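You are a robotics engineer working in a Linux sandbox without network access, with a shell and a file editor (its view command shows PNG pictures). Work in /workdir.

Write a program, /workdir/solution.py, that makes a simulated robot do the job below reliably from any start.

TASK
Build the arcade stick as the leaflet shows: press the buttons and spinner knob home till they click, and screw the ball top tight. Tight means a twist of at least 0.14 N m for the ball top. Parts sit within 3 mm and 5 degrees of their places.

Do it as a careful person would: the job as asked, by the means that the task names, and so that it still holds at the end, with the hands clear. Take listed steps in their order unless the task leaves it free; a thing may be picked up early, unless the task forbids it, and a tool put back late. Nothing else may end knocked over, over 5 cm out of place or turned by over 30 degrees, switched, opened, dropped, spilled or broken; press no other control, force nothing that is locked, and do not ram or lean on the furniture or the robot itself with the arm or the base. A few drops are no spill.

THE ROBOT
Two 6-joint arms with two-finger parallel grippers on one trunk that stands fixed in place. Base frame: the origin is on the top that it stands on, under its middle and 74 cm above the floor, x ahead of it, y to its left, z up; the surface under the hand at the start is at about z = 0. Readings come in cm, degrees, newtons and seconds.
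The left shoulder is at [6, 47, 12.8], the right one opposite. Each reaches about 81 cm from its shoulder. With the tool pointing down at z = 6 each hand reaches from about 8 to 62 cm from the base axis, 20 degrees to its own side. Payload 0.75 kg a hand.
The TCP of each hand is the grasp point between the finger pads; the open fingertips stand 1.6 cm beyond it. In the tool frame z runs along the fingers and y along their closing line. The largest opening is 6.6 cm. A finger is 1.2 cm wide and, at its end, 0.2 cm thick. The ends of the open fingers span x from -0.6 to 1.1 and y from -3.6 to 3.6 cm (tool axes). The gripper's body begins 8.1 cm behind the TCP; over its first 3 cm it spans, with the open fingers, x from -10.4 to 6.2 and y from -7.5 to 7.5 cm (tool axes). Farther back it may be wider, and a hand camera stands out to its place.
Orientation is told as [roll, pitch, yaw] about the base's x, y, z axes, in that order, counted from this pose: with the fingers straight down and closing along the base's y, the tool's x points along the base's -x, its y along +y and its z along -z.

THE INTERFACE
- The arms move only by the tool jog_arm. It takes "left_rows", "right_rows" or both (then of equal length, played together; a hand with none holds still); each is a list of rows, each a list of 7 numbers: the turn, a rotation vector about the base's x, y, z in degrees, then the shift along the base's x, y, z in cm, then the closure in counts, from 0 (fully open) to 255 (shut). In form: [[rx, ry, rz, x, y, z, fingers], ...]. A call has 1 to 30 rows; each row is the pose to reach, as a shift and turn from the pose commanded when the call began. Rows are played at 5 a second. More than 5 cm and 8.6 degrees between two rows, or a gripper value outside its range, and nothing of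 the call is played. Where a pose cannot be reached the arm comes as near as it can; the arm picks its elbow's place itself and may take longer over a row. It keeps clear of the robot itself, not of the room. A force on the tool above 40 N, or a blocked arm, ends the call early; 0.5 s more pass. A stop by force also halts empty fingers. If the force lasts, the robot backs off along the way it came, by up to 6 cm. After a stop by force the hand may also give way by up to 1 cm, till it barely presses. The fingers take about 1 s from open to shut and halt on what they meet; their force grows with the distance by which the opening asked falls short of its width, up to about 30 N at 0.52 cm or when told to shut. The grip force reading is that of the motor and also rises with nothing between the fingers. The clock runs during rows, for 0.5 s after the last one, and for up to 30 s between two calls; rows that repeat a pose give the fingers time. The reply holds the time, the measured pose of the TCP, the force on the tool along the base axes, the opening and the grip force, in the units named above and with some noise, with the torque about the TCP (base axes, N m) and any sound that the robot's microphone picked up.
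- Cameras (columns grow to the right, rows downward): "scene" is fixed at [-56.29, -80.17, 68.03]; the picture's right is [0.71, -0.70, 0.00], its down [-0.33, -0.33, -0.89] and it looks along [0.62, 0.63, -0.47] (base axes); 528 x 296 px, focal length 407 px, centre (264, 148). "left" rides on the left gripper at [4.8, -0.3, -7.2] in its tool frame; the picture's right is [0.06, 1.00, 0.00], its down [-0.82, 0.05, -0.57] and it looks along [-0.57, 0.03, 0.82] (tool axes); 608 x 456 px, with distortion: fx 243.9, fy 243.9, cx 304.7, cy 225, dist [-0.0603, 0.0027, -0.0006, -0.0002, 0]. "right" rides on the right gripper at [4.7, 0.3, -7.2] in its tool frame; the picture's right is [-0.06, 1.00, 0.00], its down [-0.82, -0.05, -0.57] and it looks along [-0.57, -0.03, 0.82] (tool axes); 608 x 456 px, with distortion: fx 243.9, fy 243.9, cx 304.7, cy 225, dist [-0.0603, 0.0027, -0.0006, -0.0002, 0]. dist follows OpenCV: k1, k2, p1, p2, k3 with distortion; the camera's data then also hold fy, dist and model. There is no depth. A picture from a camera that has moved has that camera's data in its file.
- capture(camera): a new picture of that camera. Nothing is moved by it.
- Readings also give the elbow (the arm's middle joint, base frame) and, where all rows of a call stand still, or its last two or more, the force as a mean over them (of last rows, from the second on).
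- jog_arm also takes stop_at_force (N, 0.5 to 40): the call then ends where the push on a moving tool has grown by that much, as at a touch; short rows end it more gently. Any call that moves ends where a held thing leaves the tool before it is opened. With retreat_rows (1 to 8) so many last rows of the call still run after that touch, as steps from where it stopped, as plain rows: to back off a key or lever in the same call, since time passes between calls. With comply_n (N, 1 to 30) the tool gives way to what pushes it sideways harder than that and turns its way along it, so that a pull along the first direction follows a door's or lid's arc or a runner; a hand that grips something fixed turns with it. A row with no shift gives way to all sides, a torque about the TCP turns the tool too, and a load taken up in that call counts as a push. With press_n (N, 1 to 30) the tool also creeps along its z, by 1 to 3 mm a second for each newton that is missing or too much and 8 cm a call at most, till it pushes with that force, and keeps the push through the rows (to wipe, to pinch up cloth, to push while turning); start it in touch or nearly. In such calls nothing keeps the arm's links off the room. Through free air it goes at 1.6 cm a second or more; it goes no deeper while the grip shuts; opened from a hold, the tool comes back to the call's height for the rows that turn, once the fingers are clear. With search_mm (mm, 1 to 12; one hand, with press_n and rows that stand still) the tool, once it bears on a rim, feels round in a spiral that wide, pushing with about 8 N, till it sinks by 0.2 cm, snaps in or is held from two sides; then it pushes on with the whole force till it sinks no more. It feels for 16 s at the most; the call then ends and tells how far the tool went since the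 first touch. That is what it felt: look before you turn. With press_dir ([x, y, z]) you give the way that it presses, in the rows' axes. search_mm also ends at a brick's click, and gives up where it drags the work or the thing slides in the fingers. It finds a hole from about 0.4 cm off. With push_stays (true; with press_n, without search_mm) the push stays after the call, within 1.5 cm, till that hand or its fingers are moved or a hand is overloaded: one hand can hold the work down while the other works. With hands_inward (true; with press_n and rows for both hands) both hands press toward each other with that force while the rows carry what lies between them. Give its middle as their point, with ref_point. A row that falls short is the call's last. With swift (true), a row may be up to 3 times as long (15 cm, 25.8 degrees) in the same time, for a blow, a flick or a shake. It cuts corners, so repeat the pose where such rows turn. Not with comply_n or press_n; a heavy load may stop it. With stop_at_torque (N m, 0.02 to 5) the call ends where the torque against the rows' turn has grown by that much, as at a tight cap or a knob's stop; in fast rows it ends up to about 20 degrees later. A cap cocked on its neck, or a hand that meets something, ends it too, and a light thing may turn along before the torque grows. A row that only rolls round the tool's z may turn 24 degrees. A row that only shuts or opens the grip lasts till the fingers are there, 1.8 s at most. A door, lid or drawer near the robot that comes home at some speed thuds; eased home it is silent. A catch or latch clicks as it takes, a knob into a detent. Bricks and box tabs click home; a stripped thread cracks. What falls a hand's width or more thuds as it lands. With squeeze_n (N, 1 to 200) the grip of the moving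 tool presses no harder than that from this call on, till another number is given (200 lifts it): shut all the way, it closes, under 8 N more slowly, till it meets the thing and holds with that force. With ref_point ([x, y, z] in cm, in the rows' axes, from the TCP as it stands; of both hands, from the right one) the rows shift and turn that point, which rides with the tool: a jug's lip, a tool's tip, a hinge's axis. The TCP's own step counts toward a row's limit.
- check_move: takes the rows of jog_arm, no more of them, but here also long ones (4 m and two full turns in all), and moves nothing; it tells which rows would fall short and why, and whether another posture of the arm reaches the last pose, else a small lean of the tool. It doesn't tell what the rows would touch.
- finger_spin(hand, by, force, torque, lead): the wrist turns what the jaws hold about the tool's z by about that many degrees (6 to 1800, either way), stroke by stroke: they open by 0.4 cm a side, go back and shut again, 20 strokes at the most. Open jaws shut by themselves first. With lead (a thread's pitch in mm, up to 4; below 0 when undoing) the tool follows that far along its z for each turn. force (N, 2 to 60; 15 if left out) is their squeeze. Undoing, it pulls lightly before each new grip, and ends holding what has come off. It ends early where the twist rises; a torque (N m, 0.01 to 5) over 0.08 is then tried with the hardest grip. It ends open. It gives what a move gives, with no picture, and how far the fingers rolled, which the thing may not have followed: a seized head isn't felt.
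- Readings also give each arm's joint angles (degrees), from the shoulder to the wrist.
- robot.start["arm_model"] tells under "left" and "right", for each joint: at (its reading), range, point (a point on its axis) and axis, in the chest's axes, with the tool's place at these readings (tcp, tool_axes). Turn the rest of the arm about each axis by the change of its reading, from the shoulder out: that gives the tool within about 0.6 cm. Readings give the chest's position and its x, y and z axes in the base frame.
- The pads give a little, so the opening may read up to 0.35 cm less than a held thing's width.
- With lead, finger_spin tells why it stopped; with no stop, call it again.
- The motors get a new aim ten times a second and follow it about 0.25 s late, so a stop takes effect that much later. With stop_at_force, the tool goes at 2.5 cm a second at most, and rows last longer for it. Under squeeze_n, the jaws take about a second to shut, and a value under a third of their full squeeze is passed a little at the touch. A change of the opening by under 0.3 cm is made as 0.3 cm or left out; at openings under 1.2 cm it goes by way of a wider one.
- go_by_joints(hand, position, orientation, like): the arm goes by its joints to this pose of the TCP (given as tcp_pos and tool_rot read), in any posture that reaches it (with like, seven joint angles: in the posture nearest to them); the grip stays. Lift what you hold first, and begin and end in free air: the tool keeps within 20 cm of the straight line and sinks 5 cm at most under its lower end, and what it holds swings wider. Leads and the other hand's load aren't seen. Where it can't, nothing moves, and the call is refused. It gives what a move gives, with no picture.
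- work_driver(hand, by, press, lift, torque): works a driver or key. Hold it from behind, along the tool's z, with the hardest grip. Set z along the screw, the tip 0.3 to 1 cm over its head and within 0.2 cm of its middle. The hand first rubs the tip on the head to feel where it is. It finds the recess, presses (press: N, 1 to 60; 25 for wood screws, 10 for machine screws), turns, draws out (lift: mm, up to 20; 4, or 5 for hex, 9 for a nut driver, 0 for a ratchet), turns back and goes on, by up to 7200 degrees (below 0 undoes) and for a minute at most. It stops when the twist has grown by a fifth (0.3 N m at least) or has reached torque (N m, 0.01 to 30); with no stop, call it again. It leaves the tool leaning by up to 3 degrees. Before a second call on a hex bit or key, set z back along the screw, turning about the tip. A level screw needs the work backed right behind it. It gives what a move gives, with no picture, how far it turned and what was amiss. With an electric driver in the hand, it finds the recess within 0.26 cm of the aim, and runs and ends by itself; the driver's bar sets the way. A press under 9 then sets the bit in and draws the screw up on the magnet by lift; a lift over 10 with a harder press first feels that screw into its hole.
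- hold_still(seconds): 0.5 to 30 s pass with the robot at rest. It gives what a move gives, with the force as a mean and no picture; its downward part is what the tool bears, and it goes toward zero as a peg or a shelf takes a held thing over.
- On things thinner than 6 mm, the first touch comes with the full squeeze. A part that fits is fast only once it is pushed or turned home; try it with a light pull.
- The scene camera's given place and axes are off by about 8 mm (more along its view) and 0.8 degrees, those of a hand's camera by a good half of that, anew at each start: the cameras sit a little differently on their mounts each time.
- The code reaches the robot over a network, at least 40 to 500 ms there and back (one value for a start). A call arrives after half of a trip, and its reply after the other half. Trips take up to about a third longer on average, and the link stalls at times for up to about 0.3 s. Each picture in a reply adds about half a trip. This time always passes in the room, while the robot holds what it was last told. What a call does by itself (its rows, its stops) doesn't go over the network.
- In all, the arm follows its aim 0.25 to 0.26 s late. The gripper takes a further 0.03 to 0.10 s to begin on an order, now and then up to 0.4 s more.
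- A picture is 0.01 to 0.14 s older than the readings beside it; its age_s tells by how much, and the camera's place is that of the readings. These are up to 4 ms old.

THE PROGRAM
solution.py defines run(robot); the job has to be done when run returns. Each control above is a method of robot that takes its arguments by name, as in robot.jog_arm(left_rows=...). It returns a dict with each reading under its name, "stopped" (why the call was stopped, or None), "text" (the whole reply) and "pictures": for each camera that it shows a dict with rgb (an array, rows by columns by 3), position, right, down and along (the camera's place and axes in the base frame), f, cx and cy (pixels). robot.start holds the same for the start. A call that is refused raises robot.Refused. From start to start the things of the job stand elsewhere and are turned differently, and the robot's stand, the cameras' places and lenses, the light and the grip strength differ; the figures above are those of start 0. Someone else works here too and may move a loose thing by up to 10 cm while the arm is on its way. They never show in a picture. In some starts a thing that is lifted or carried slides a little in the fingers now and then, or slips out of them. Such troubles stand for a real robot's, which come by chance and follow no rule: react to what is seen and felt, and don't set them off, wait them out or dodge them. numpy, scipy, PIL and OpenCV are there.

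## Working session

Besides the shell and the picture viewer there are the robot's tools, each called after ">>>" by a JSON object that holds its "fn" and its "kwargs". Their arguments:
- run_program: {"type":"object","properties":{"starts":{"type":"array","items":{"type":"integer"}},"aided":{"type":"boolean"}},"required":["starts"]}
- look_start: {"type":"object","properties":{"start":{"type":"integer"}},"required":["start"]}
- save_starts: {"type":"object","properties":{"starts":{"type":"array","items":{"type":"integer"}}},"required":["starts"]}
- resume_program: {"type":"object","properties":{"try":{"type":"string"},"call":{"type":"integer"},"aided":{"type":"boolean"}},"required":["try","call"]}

Start 0 reads:
time_s: 0.0
left_tcp_pos: [32.22, 14.41, 25.65]
left_tool_rot: [0.7, 0.5, -0.3]
left_contact_force: [-0.2, 0.6, -0.1]
left_moment: [0.01, 0.02, 0.01]
left_opening: 6.61
left_gripper_force: 0.0
left_joint angles: [51.2, 12.9, 0.0, 67.6, 0.0, 100.3, 50.8]
left_elbow: [13.89, 37.21, 40.69]
right_tcp_pos: [33.23, -11.64, 23.39]
right_tool_rot: [-0.7, 0.6, 0.3]
right_contact_force: [-0.6, -0.4, -0.2]
right_moment: [0.0, 0.02, 0.04]
right_opening: 6.61
right_gripper_force: 0.1
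right_joint angles: [52.4, 18.6, 0.0, 63.6, 0.1, 98.7, 52.0]
right_elbow: [15.3, -34.9, 39.31]
chest position: [0.01, 0.0, 12.79]
chest axes: [[1.0, 0.0, 0.0], [0.0, 1.0, 0.0], [0.0, 0.0, 1.0]]
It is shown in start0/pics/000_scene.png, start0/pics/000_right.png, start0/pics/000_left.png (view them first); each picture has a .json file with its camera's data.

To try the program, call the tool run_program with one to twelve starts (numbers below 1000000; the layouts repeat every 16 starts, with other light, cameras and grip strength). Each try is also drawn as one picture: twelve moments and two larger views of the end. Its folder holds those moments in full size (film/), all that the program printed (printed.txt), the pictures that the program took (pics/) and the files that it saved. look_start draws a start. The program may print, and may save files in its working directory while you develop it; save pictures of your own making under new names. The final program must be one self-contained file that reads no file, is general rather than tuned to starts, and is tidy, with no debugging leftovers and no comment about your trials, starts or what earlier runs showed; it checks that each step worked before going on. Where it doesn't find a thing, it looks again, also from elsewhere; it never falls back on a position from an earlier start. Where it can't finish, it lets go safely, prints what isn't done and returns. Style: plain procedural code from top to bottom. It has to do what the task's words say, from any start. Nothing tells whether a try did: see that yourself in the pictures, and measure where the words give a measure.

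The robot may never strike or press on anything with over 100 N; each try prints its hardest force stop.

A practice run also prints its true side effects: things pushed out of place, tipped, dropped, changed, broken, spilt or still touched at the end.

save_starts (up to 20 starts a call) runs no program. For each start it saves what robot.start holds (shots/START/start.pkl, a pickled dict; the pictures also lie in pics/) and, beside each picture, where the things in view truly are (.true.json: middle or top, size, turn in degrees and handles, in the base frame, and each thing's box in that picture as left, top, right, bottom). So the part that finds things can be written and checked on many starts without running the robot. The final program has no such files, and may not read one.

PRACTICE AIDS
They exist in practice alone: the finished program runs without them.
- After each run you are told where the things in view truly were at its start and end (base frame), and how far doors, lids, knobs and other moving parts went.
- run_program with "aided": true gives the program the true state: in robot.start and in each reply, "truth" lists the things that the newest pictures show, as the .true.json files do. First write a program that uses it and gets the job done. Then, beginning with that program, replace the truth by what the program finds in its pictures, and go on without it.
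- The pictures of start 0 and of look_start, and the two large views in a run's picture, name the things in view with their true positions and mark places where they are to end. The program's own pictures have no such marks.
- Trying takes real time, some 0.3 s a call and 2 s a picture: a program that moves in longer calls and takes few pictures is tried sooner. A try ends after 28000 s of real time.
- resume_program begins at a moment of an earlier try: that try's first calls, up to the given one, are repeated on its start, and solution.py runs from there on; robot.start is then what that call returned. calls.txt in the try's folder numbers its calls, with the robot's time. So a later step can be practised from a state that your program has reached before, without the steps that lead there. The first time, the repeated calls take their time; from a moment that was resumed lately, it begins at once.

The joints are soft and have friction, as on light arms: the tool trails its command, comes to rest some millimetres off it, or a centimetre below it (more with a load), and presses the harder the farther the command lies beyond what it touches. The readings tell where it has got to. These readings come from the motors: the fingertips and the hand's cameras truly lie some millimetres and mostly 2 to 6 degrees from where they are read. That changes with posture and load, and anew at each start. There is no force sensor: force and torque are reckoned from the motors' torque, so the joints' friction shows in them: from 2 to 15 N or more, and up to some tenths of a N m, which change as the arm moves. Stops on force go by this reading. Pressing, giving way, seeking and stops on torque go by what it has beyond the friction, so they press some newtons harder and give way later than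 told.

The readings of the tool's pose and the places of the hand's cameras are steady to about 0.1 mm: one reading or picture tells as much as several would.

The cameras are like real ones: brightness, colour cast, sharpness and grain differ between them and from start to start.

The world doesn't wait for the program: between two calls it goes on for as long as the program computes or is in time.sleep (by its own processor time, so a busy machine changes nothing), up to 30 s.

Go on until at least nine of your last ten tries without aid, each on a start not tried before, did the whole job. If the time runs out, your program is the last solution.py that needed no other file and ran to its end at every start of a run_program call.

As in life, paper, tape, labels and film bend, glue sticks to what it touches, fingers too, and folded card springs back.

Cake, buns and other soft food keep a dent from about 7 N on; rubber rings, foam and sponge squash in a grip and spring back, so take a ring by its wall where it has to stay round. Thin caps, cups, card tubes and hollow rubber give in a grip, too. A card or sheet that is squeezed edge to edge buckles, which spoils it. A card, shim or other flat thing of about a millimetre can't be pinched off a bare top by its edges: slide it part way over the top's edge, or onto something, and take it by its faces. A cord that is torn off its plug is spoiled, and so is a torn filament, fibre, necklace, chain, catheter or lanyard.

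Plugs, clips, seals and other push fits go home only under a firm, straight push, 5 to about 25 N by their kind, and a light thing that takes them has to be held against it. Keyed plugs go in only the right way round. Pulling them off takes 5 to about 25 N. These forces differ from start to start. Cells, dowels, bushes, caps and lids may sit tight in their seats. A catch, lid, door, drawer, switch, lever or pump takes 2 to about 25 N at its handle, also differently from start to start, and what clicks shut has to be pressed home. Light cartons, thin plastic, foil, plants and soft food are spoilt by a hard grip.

```bash
cd /workdir; ls -laR . | head -50; cat start0/pics/*.json; nproc; free -g; python3 -V
```

```text
.:
total 16
drwxr-xr-x  4 agent agent 4096 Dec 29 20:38 .
drwxr-xr-x 22 root  root  4096 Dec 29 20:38 ..
drwxr-xr-x  2 agent agent 4096 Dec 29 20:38 pics
drwxr-xr-x  3 agent agent 4096 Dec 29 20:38 start0

./pics:
total 8
drwxr-xr-x 2 agent agent 4096 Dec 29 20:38 .
drwxr-xr-x 4 agent agent 4096 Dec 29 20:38 ..

./start0:
total 12
drwxr-xr-x 3 agent agent 4096 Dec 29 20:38 .
drwxr-xr-x 4 agent agent 4096 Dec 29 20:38 ..
drwxr-xr-x 2 agent agent 4096 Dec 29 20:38 pics

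./start0/pics:
total 928
drwxr-xr-x 2 agent agent   4096 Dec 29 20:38 .
drwxr-xr-x 3 agent agent   4096 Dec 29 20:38 ..
-rw-r--r-- 1 agent agent    274 Jan  1  1970 000_left.json
-rw-r--r-- 1 agent agent 309743 Jan  1  1970 000_left.png
-rw-r--r-- 1 agent agent    277 Jan  1  1970 000_right.json
-rw-r--r-- 1 agent agent 401207 Jan  1  1970 000_right.png
-rw-r--r-- 1 agent agent    197 Jan  1  1970 000_scene.json
-rw-r--r-- 1 agent agent 214187 Jan  1  1970 000_scene.png
{"position": [27.5, 14.05, 32.82], "right": [-0.0534, 0.9985, 0.0128], "down": [0.8221, 0.0366, 0.5681], "along": [0.5668, 0.0409, -0.8228], "f": 243.9, "cx": 304.7, "cy": 225.0, "fy": 243.9, "dist": [-0.0603, 0.0027, -0.0006, -0.0002, 0], "model": "radial", "age_s": 0.017}{"position": [28.53, -11.24, 30.62], "right": [0.055, 0.9984, -0.0126], "down": [0.8234, -0.0382, 0.5662], "along": [0.5648, -0.0416, -0.8241], "f": 243.9, "cx": 304.7, "cy": 225.0, "fy": 243.9, "dist": [-0.0603, 0.0027, -0.0006, -0.0002, 0], "model": "radial", "age_s": 0.047}{"position": [-56.29, -80.17, 68.03], "right": [0.7115, -0.7027, 0.0], "down": [-0.3269, -0.3309, -0.8852], "along": [0.6221, 0.6298, -0.4652], "f": 406.6, "cx": 264.0, "cy": 148.0, "age_s": 0.045}2
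               total        used        free      shared  buff/cache   available
Mem:               3           0           3           0           0           3
Swap:              0           0           0
Python 3.13.15
```

View /workdir/start0/pics/000_scene.png

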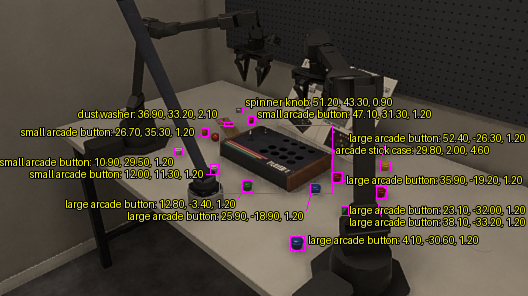

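View /workdir/start0/pics/000_right.png

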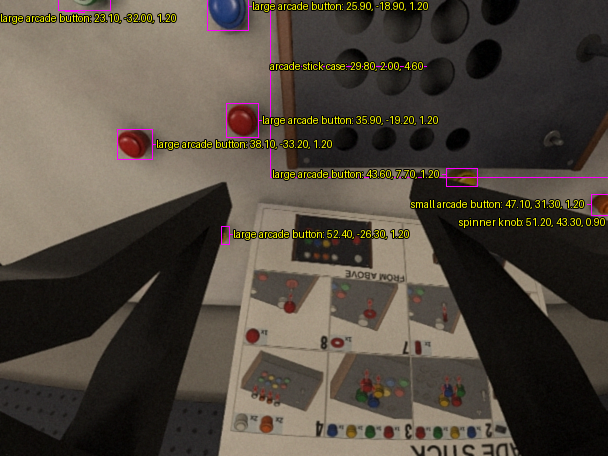

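View /workdir/start0/pics/000_left.png

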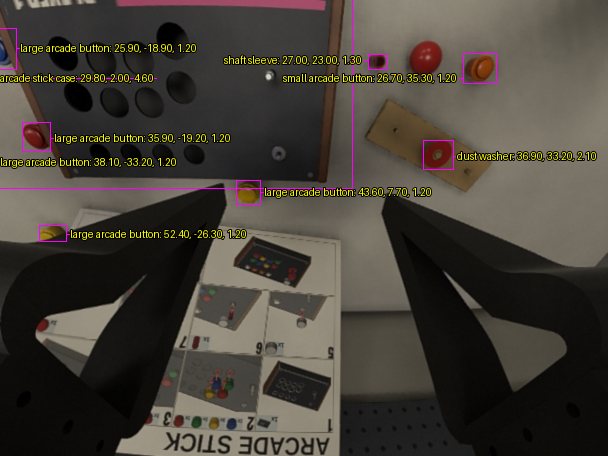

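>>> {"fn": "save_starts", "kwargs": {"starts": [0,1,2,3,4,5,6,7,8,9,10,11,12,13,14,15]}}

```text
shots/0: start.pkl, pics/000_scene.true.json, pics/000_right.true.json, pics/000_left.true.json
shots/1: start.pkl, pics/000_scene.true.json, pics/000_right.true.json, pics/000_left.true.json
shots/2: start.pkl, pics/000_scene.true.json, pics/000_right.true.json, pics/000_left.true.json
shots/3: start.pkl, pics/000_scene.true.json, pics/000_right.true.json, pics/000_left.true.json
shots/4: start.pkl, pics/000_scene.true.json, pics/000_right.true.json, pics/000_left.true.json
shots/5: start.pkl, pics/000_scene.true.json, pics/000_right.true.json, pics/000_left.true.json
shots/6: start.pkl, pics/000_scene.true.json, pics/000_right.true.json, pics/000_left.true.json
shots/7: start.pkl, pics/000_scene.true.json, pics/000_right.true.json, pics/000_left.true.json
shots/8: start.pkl, pics/000_scene.true.json, pics/000_right.true.json, pics/000_left.true.json
shots/9: start.pkl, pics/000_scene.true.json, pics/000_right.true.json, pics/000_left.true.json
shots/10: start.pkl, pics/000_scene.true.json, pics/000_right.true.json, pics/000_left.true.json
shots/11: start.pkl, pics/000_scene.true.json, pics/000_right.true.json, pics/000_left.true.json
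shots/12: start.pkl, pics/000_scene.true.json, pics/000_right.true.json, pics/000_left.true.json
shots/13: start.pkl, pics/000_scene.true.json, pics/000_right.true.json, pics/000_left.true.json
shots/14: start.pkl, pics/000_scene.true.json, pics/000_right.true.json, pics/000_left.true.json
shots/15: start.pkl, pics/000_scene.true.json, pics/000_right.true.json, pics/000_left.true.json
```

```bash
cd /workdir; ls -la shots/0 shots/0/pics; for f in shots/0/pics/*.true.json; do echo $f; cat $f; echo; done; python3 -c "
import pickle
d=pickle.load(open('shots/0/start.pkl','rb'))
for k,v in d.items():
    if k=='pictures':
        for c,p in v.items(): print(c,{a:(b if a!='rgb' else b.shape) for a,b in p.items()})
    else: print(k,repr(v))
"; pip list 2>/dev/null
```

```text
shots/0:
total 2100
drwxr-xr-x  3 agent agent    4096 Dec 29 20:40 .
drwxr-xr-x 18 agent agent    4096 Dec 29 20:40 ..
drwxr-xr-x  2 agent agent    4096 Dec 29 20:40 pics
-rw-r--r--  1 agent agent 2137186 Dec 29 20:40 start.pkl

shots/0/pics:
total 932
drwxr-xr-x 2 agent agent   4096 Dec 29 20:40 .
drwxr-xr-x 3 agent agent   4096 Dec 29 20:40 ..
-rw-r--r-- 1 agent agent    274 Jan  1  1970 000_left.json
-rw-r--r-- 1 agent agent 308170 Jan  1  1970 000_left.png
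-rw-r--r-- 1 agent agent   2463 Jan  1  1970 000_left.true.json
-rw-r--r-- 1 agent agent    277 Jan  1  1970 000_right.json
-rw-r--r-- 1 agent agent 407260 Jan  1  1970 000_right.png
-rw-r--r-- 1 agent agent   2471 Jan  1  1970 000_right.true.json
-rw-r--r-- 1 agent agent    197 Jan  1  1970 000_scene.json
-rw-r--r-- 1 agent agent 198763 Jan  1  1970 000_scene.png
-rw-r--r-- 1 agent agent   2619 Jan  1  1970 000_scene.true.json
shots/0/pics/000_left.true.json
{"time_s": 0.0, "things": [{"name": "arcade stick case", "centre": [29.8, 2.0, 4.6], "size": [32.4, 20.4, 9.1], "yaw": -90.0, "tilt": 0, "foot_top_z": [0.0, 9.1], "box": [-27, -39, 352, 188]}, {"name": "shaft sleeve", "centre": [27.0, 23.0, 1.3], "size": [1.3, 1.3, 2.6], "yaw": 143.0, "tilt": 0, "foot_top_z": [0.0, 2.6], "box": [368, 54, 386, 69]}, {"name": "dust washer", "centre": [36.9, 33.2, 2.1], "size": [3.8, 3.8, 0.2], "yaw": -113.0, "tilt": 0, "foot_top_z": [2.0, 2.2], "box": [423, 140, 453, 169]}, {"name": "large arcade button", "centre": [35.9, -19.2, 1.2], "size": [3.3, 3.3, 2.5], "yaw": -164.0, "tilt": 0, "foot_top_z": [0.0, 2.5], "box": [22, 122, 50, 151]}, {"name": "large arcade button", "centre": [12.8, -3.4, 1.2], "size": [3.3, 3.3, 2.5], "yaw": 25.0, "tilt": 0, "foot_top_z": [0.0, 2.5]}, {"name": "large arcade button", "centre": [52.4, -26.3, 1.2], "size": [3.3, 3.3, 2.5], "yaw": 15.0, "tilt": 0, "foot_top_z": [0.0, 2.5], "box": [39, 225, 66, 241]}, {"name": "large arcade button", "centre": [25.9, -18.9, 1.2], "size": [3.3, 3.3, 2.5], "yaw": 171.0, "tilt": 0, "foot_top_z": [0.0, 2.5], "box": [-18, 28, 16, 69]}, {"name": "large arcade button", "centre": [4.1, -30.6, 1.2], "size": [3.3, 3.3, 2.5], "yaw": -28.0, "tilt": 0, "foot_top_z": [0.0, 2.5]}, {"name": "large arcade button", "centre": [43.6, 7.7,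 1.2], "size": [3.3, 3.3, 2.5], "yaw": 101.0, "tilt": 0, "foot_top_z": [0.0, 2.5], "box": [236, 180, 260, 204]}, {"name": "large arcade button", "centre": [23.1, -32.0, 1.2], "size": [3.3, 3.3, 2.5], "yaw": 27.0, "tilt": 0, "foot_top_z": [0.0, 2.5]}, {"name": "large arcade button", "centre": [38.1, -33.2, 1.2], "size": [3.3, 3.3, 2.5], "yaw": 86.0, "tilt": 0, "foot_top_z": [0.0, 2.5], "box": [-26, 146, -20, 162]}, {"name": "small arcade button", "centre": [10.9, 29.5, 1.2], "size": [2.7, 2.7, 2.5], "yaw": -159.0, "tilt": 0, "foot_top_z": [0.0, 2.5]}, {"name": "small arcade button", "centre": [26.7, 35.3, 1.2], "size": [2.7, 2.7, 2.5], "yaw": -54.0, "tilt": 0, "foot_top_z": [0.0, 2.5], "box": [463, 53, 496, 83]}, {"name": "small arcade button", "centre": [47.1, 31.3, 1.2], "size": [2.7, 2.7, 2.5], "yaw": -7.0, "tilt": 0, "foot_top_z": [0.0, 2.5]}, {"name": "small arcade button", "centre": [12.0, 11.3, 1.2], "size": [2.7, 2.7, 2.5], "yaw": -17.0, "tilt": 0, "foot_top_z": [0.0, 2.5]}, {"name": "spinner knob", "centre": [51.2, 43.3, 0.9], "size": [3.2, 3.2, 1.8], "yaw": 29.0, "tilt": 0, "foot_top_z": [0.0, 1.8]}]}
shots/0/pics/000_right.true.json
{"time_s": 0.0, "things": [{"name": "arcade stick case", "centre": [29.8, 2.0, 4.6], "size": [32.4, 20.4, 9.1], "yaw": -90.0, "tilt": 0, "foot_top_z": [0.0, 9.1], "box": [270, -39, 636, 177]}, {"name": "shaft sleeve", "centre": [27.0, 23.0, 1.3], "size": [1.3, 1.3, 2.6], "yaw": 143.0, "tilt": 0, "foot_top_z": [0.0, 2.6]}, {"name": "dust washer", "centre": [36.9, 33.2, 2.1], "size": [3.8, 3.8, 0.2], "yaw": -113.0, "tilt": 0, "foot_top_z": [2.0, 2.2]}, {"name": "large arcade button", "centre": [35.9, -19.2, 1.2], "size": [3.3, 3.3, 2.5], "yaw": -164.0, "tilt": 0, "foot_top_z": [0.0, 2.5], "box": [226, 103, 258, 137]}, {"name": "large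 arcade button", "centre": [12.8, -3.4, 1.2], "size": [3.3, 3.3, 2.5], "yaw": 25.0, "tilt": 0, "foot_top_z": [0.0, 2.5]}, {"name": "large arcade button", "centre": [52.4, -26.3, 1.2], "size": [3.3, 3.3, 2.5], "yaw": 15.0, "tilt": 0, "foot_top_z": [0.0, 2.5], "box": [221, 226, 229, 244]}, {"name": "large arcade button", "centre": [25.9, -18.9, 1.2], "size": [3.3, 3.3, 2.5], "yaw": 171.0, "tilt": 0, "foot_top_z": [0.0, 2.5], "box": [207, -19, 248, 30]}, {"name": "large arcade button", "centre": [4.1, -30.6, 1.2], "size": [3.3, 3.3, 2.5], "yaw": -28.0, "tilt": 0, "foot_top_z": [0.0, 2.5]}, {"name": "large arcade button", "centre": [43.6, 7.7, 1.2], "size": [3.3, 3.3, 2.5], "yaw": 101.0, "tilt": 0, "foot_top_z": [0.0, 2.5], "box": [446, 168, 477, 186]}, {"name": "large arcade button", "centre": [23.1, -32.0, 1.2], "size": [3.3, 3.3, 2.5], "yaw": 27.0, "tilt": 0, "foot_top_z": [0.0, 2.5], "box": [58, -28, 110, 10]}, {"name": "large arcade button", "centre": [38.1, -33.2, 1.2], "size": [3.3, 3.3, 2.5], "yaw": 86.0, "tilt": 0, "foot_top_z": [0.0, 2.5], "box": [117, 129, 152, 159]}, {"name": "small arcade button", "centre": [10.9, 29.5, 1.2], "size": [2.7, 2.7, 2.5], "yaw": -159.0, "tilt": 0, "foot_top_z": [0.0, 2.5]}, {"name": "small arcade button", "centre": [26.7, 35.3, 1.2], "size": [2.7, 2.7, 2.5], "yaw": -54.0, "tilt": 0, "foot_top_z": [0.0, 2.5]}, {"name": "small arcade button", "centre": [47.1, 31.3, 1.2], "size": [2.7, 2.7, 2.5], "yaw": -7.0, "tilt": 0, "foot_top_z": [0.0, 2.5], "box": [591, 194, 619, 215]}, {"name": "small arcade button", "centre": [12.0, 11.3, 1.2], "size": [2.7, 2.7, 2.5], "yaw": -17.0, "tilt": 0, "foot_top_z": [0.0, 2.5]}, {"name": "spinner knob", "centre": [51.2, 43.3, 0.9], "size": [3.2, 3.2, 1.8], "yaw": 29.0, "tilt": 0, "foot_top_z": [0.0, 1.8],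 "box": [632, 219, 637, 229]}]}
shots/0/pics/000_scene.true.json
{"time_s": 0.0, "things": [{"name": "arcade stick case", "centre": [29.8, 2.0, 4.6], "size": [32.4, 20.4, 9.1], "yaw": -90.0, "tilt": 0, "foot_top_z": [0.0, 9.1], "box": [219, 125, 332, 193]}, {"name": "shaft sleeve", "centre": [27.0, 23.0, 1.3], "size": [1.3, 1.3, 2.6], "yaw": 143.0, "tilt": 0, "foot_top_z": [0.0, 2.6]}, {"name": "dust washer", "centre": [36.9, 33.2, 2.1], "size": [3.8, 3.8, 0.2], "yaw": -113.0, "tilt": 0, "foot_top_z": [2.0, 2.2], "box": [224, 122, 233, 126]}, {"name": "large arcade button", "centre": [35.9, -19.2, 1.2], "size": [3.3, 3.3, 2.5], "yaw": -164.0, "tilt": 0, "foot_top_z": [0.0, 2.5], "box": [331, 172, 342, 182]}, {"name": "large arcade button", "centre": [12.8, -3.4, 1.2], "size": [3.3, 3.3, 2.5], "yaw": 25.0, "tilt": 0, "foot_top_z": [0.0, 2.5], "box": [242, 180, 253, 192]}, {"name": "large arcade button", "centre": [52.4, -26.3, 1.2], "size": [3.3, 3.3, 2.5], "yaw": 15.0, "tilt": 0, "foot_top_z": [0.0, 2.5], "box": [380, 161, 390, 171]}, {"name": "large arcade button", "centre": [25.9, -18.9, 1.2], "size": [3.3, 3.3, 2.5], "yaw": 171.0, "tilt": 0, "foot_top_z": [0.0, 2.5], "box": [310, 183, 321, 195]}, {"name": "large arcade button", "centre": [4.1, -30.6, 1.2], "size": [3.3, 3.3, 2.5], "yaw": -28.0, "tilt": 0, "foot_top_z": [0.0, 2.5], "box": [290, 236, 304, 250]}, {"name": "large arcade button", "centre": [43.6, 7.7, 1.2], "size": [3.3, 3.3, 2.5], "yaw": 101.0, "tilt": 0, "foot_top_z": [0.0, 2.5]}, {"name": "large arcade button", "centre": [23.1, -32.0, 1.2], "size": [3.3, 3.3, 2.5], "yaw": 27.0, "tilt": 0, "foot_top_z": [0.0, 2.5], "box": [341, 206, 348, 215]}, {"name": "large arcade button", "centre": [38.1, -33.2, 1.2], "size": [3.3, 3.3, 2.5], "yaw": 86.0, "tilt": 0,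 "foot_top_z": [0.0, 2.5], "box": [376, 186, 386, 198]}, {"name": "small arcade button", "centre": [10.9, 29.5, 1.2], "size": [2.7, 2.7, 2.5], "yaw": -159.0, "tilt": 0, "foot_top_z": [0.0, 2.5], "box": [174, 147, 182, 155]}, {"name": "small arcade button", "centre": [26.7, 35.3, 1.2], "size": [2.7, 2.7, 2.5], "yaw": -54.0, "tilt": 0, "foot_top_z": [0.0, 2.5], "box": [201, 128, 208, 136]}, {"name": "small arcade button", "centre": [47.1, 31.3, 1.2], "size": [2.7, 2.7, 2.5], "yaw": -7.0, "tilt": 0, "foot_top_z": [0.0, 2.5], "box": [248, 116, 254, 124]}, {"name": "small arcade button", "centre": [12.0, 11.3, 1.2], "size": [2.7, 2.7, 2.5], "yaw": -17.0, "tilt": 0, "foot_top_z": [0.0, 2.5], "box": [210, 164, 218, 174]}, {"name": "spinner knob", "centre": [51.2, 43.3, 0.9], "size": [3.2, 3.2, 1.8], "yaw": 29.0, "tilt": 0, "foot_top_z": [0.0, 1.8], "box": [235, 107, 242, 113]}]}
stopped None
text 'time_s: 0.0\nleft_tcp_pos: [32.22, 14.41, 25.65]\nleft_tool_rot: [0.7, 0.5, -0.3]\nleft_contact_force: [-0.2, 0.6, -0.1]\nleft_moment: [0.01, 0.02, 0.01]\nleft_opening: 6.61\nleft_gripper_force: 0.0\nleft_joint angles: [51.2, 12.9, 0.0, 67.6, 0.0, 100.3, 50.8]\nleft_elbow: [13.89, 37.21, 40.69]\nright_tcp_pos: [33.23, -11.64, 23.39]\nright_tool_rot: [-0.7, 0.6, 0.3]\nright_contact_force: [-0.6, -0.4, -0.2]\nright_moment: [0.0, 0.02, 0.04]\nright_opening: 6.61\nright_gripper_force: 0.1\nright_joint angles: [52.4, 18.6, 0.0, 63.6, 0.1, 98.7, 52.0]\nright_elbow: [15.3, -34.9, 39.31]\nchest position: [0.01, 0.0, 12.79]\nchest axes: [[1.0, 0.0, 0.0], [0.0, 1.0, 0.0], [0.0, 0.0, 1.0]]'
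time_s 0.0
left_tcp_pos [32.22, 14.41, 25.65]
left_tool_rot [0.7, 0.5, -0.3]
left_contact_force [-0.2, 0.6, -0.1]
left_moment [0.01, 0.02, 0.01]
left_opening 6.61
left_gripper_force 0.0
left_joint angles [51.2, 12.9, 0.0, 67.6, 0.0, 100.3, 50.8]
left_elbow [13.89, 37.21, 40.69]
right_tcp_pos [33.23, -11.64, 23.39]
right_tool_rot [-0.7, 0.6, 0.3]
right_contact_force [-0.6, -0.4, -0.2]
right_moment [0.0, 0.02, 0.04]
right_opening 6.61
right_gripper_force 0.1
right_joint angles [52.4, 18.6, 0.0, 63.6, 0.1, 98.7, 52.0]
right_elbow [15.3, -34.9, 39.31]
chest position [0.01, 0.0, 12.79]
chest axes [[1.0, 0.0, 0.0], [0.0, 1.0, 0.0], [0.0, 0.0, 1.0]]
scene {'position': array([-56.29, -80.17,  68.03]), 'right': array([ 0.7115, -0.7027,  0.    ]), 'down': array([-0.3269, -0.3309, -0.8852]), 'along': array([ 0.6221,  0.6298, -0.4652]), 'f': 406.6, 'cx': 264.0, 'cy': 148.0, 'age_s': 0.045, 'rgb': (296, 528, 3)}
right {'position': array([ 28.53, -11.24,  30.62]), 'right': array([ 0.055 ,  0.9984, -0.0126]), 'down': array([ 0.8234, -0.0382,  0.5662]), 'along': array([ 0.5648, -0.0416, -0.8241]), 'f': 243.9, 'cx': 304.7, 'cy': 225.0, 'fy': 243.9, 'dist': array([-0.0603,  0.0027, -0.0006, -0.0002,  0.    ]), 'model': 'radial', 'age_s': 0.047, 'rgb': (456, 608, 3)}
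left {'position': array([27.5 , 14.05, 32.82]), 'right': array([-0.0534,  0.9985,  0.0128]), 'down': array([0.8221, 0.0366, 0.5681]), 'along': array([ 0.5668,  0.0409, -0.8228]), 'f': 243.9, 'cx': 304.7, 'cy': 225.0, 'fy': 243.9, 'dist': array([-0.0603,  0.0027, -0.0006, -0.0002,  0.    ]), 'model': 'radial', 'age_s': 0.017, 'rgb': (456, 608, 3)}
arm_model {'left': {'at': [51.17, 12.95, 0.0, 67.61, 0.03, 100.33, 50.84], 'range': [[-175.0, 175.0], [-104.0, 70.0], [0.0, 0.0], [2.0, 178.0], [-175.0, 175.0], [-105.0, 126.0], [-175.0, 175.0]], 'point': [[6.0, 47.0, -4.8], [6.0, 47.0, 0.0], [6.0, 47.0, 0.0], [13.85, 37.24, 27.91], [26.22, 21.88, 31.19], [32.41, 14.19, 32.83], [32.3, 14.31, 22.36]], 'axis': [[0.0, 0.0, -1.0], [0.779, 0.627, 0.0], [0.0, 0.0, 0.0], [0.779, 0.627, 0.0], [-0.6185, 0.7684, -0.1641], [0.779, 0.627, -0.0005], [0.01, -0.0116, 0.9999]], 'slides': [False, False, False, False, False, False, False], 'tcp': [32.22, 14.42, 12.86], 'tool_axes': [[-0.9999, 0.0049, 0.0093], [0.005, 0.9999, 0.0116], [-0.0092, 0.0116, -0.9999]]}, 'right': {'at': [52.36, 18.63, 0.0, 63.63, 0.1, 98.73, 51.97], 'range': [[-175.0, 175.0], [-104.0, 70.0], [0.0, 0.0], [2.0, 178.0], [-175.0, 175.0], [-105.0, 126.0], [-175.0, 175.0]], 'point': [[6.0, -47.0, -4.8], [6.0, -47.0, 0.0], [6.0, -47.0, 0.0], [15.3, -34.94, 26.53], [27.4, -19.25, 29.22], [33.45, -11.41, 30.57], [33.33, -11.54, 20.1]], 'axis': [[0.0, 0.0, 1.0], [-0.7918, 0.6107, 0.0], [0.0, 0.0, 0.0], [-0.7918, 0.6107, 0.0], [0.6052, 0.7846, 0.1347], [-0.792, 0.6106, 0.0018], [-0.0119, -0.0126, -0.9999]], 'slides': [False, False, False, False, False, False, False], 'tcp': [33.22, -11.66, 10.6], 'tool_axes': [[-0.9999, -0.0061, 0.0112], [-0.0062, 0.9999, -0.0125], [-0.0111, -0.0126, -0.9999]]}}
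```

```bash
cd /workdir; python3 -c "
import cv2,numpy as np
for a in range(2):
  rows=[]
  for r in range(4):
    ims=[cv2.imread(f'shots/{a*8+r*2+c}/pics/000_scene.png') for c in range(2)]
    ims=[cv2.resize(i,None,fx=1.5,fy=1.5,interpolation=cv2.INTER_CUBIC) for i in ims]
    rows.append(np.hstack(ims))
  cv2.imwrite(f'pics/scenes{a}.png',np.vstack(rows))
for a in range(4):
  rows=[]
  for r in range(4):
    s=a*4+r
    rows.append(np.hstack([cv2.imread(f'shots/{s}/pics/000_{c}.png') for c in ('right','left')]))
  cv2.imwrite(f'pics/hands{a}.png',np.vstack(rows))
"
python3 - <<'E'
import json,pickle
for s in range(16):
    th={}
    L=[]
    for c in ('scene','left','right'):
        for t in json.load(open(f'/workdir/shots/{s}/pics/000_{c}.true.json'))['things']:
            k=(t['name'],tuple(t['centre']))
            th[k]=t
    d=pickle.load(open(f'/workdir/shots/{s}/start.pkl','rb'))
    print(s,d['left_tcp_pos'],d['right_tcp_pos'],d['arm_model']['left']['point'][1],d['arm_model']['right']['point'][1],d['chest position'],d['scene']['position'])
    for k,t in th.items(): print('   ',t['name'],t['centre'],t['size'],t['yaw'],t['tilt'],t['foot_top_z'],{a:b for a,b in t.items() if a not in('name','centre','size','yaw','tilt','foot_top_z','box')})
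E
```

```text
Traceback (most recent call last):
  File "<stdin>", line 10, in <module>
KeyError: 'scene'
```

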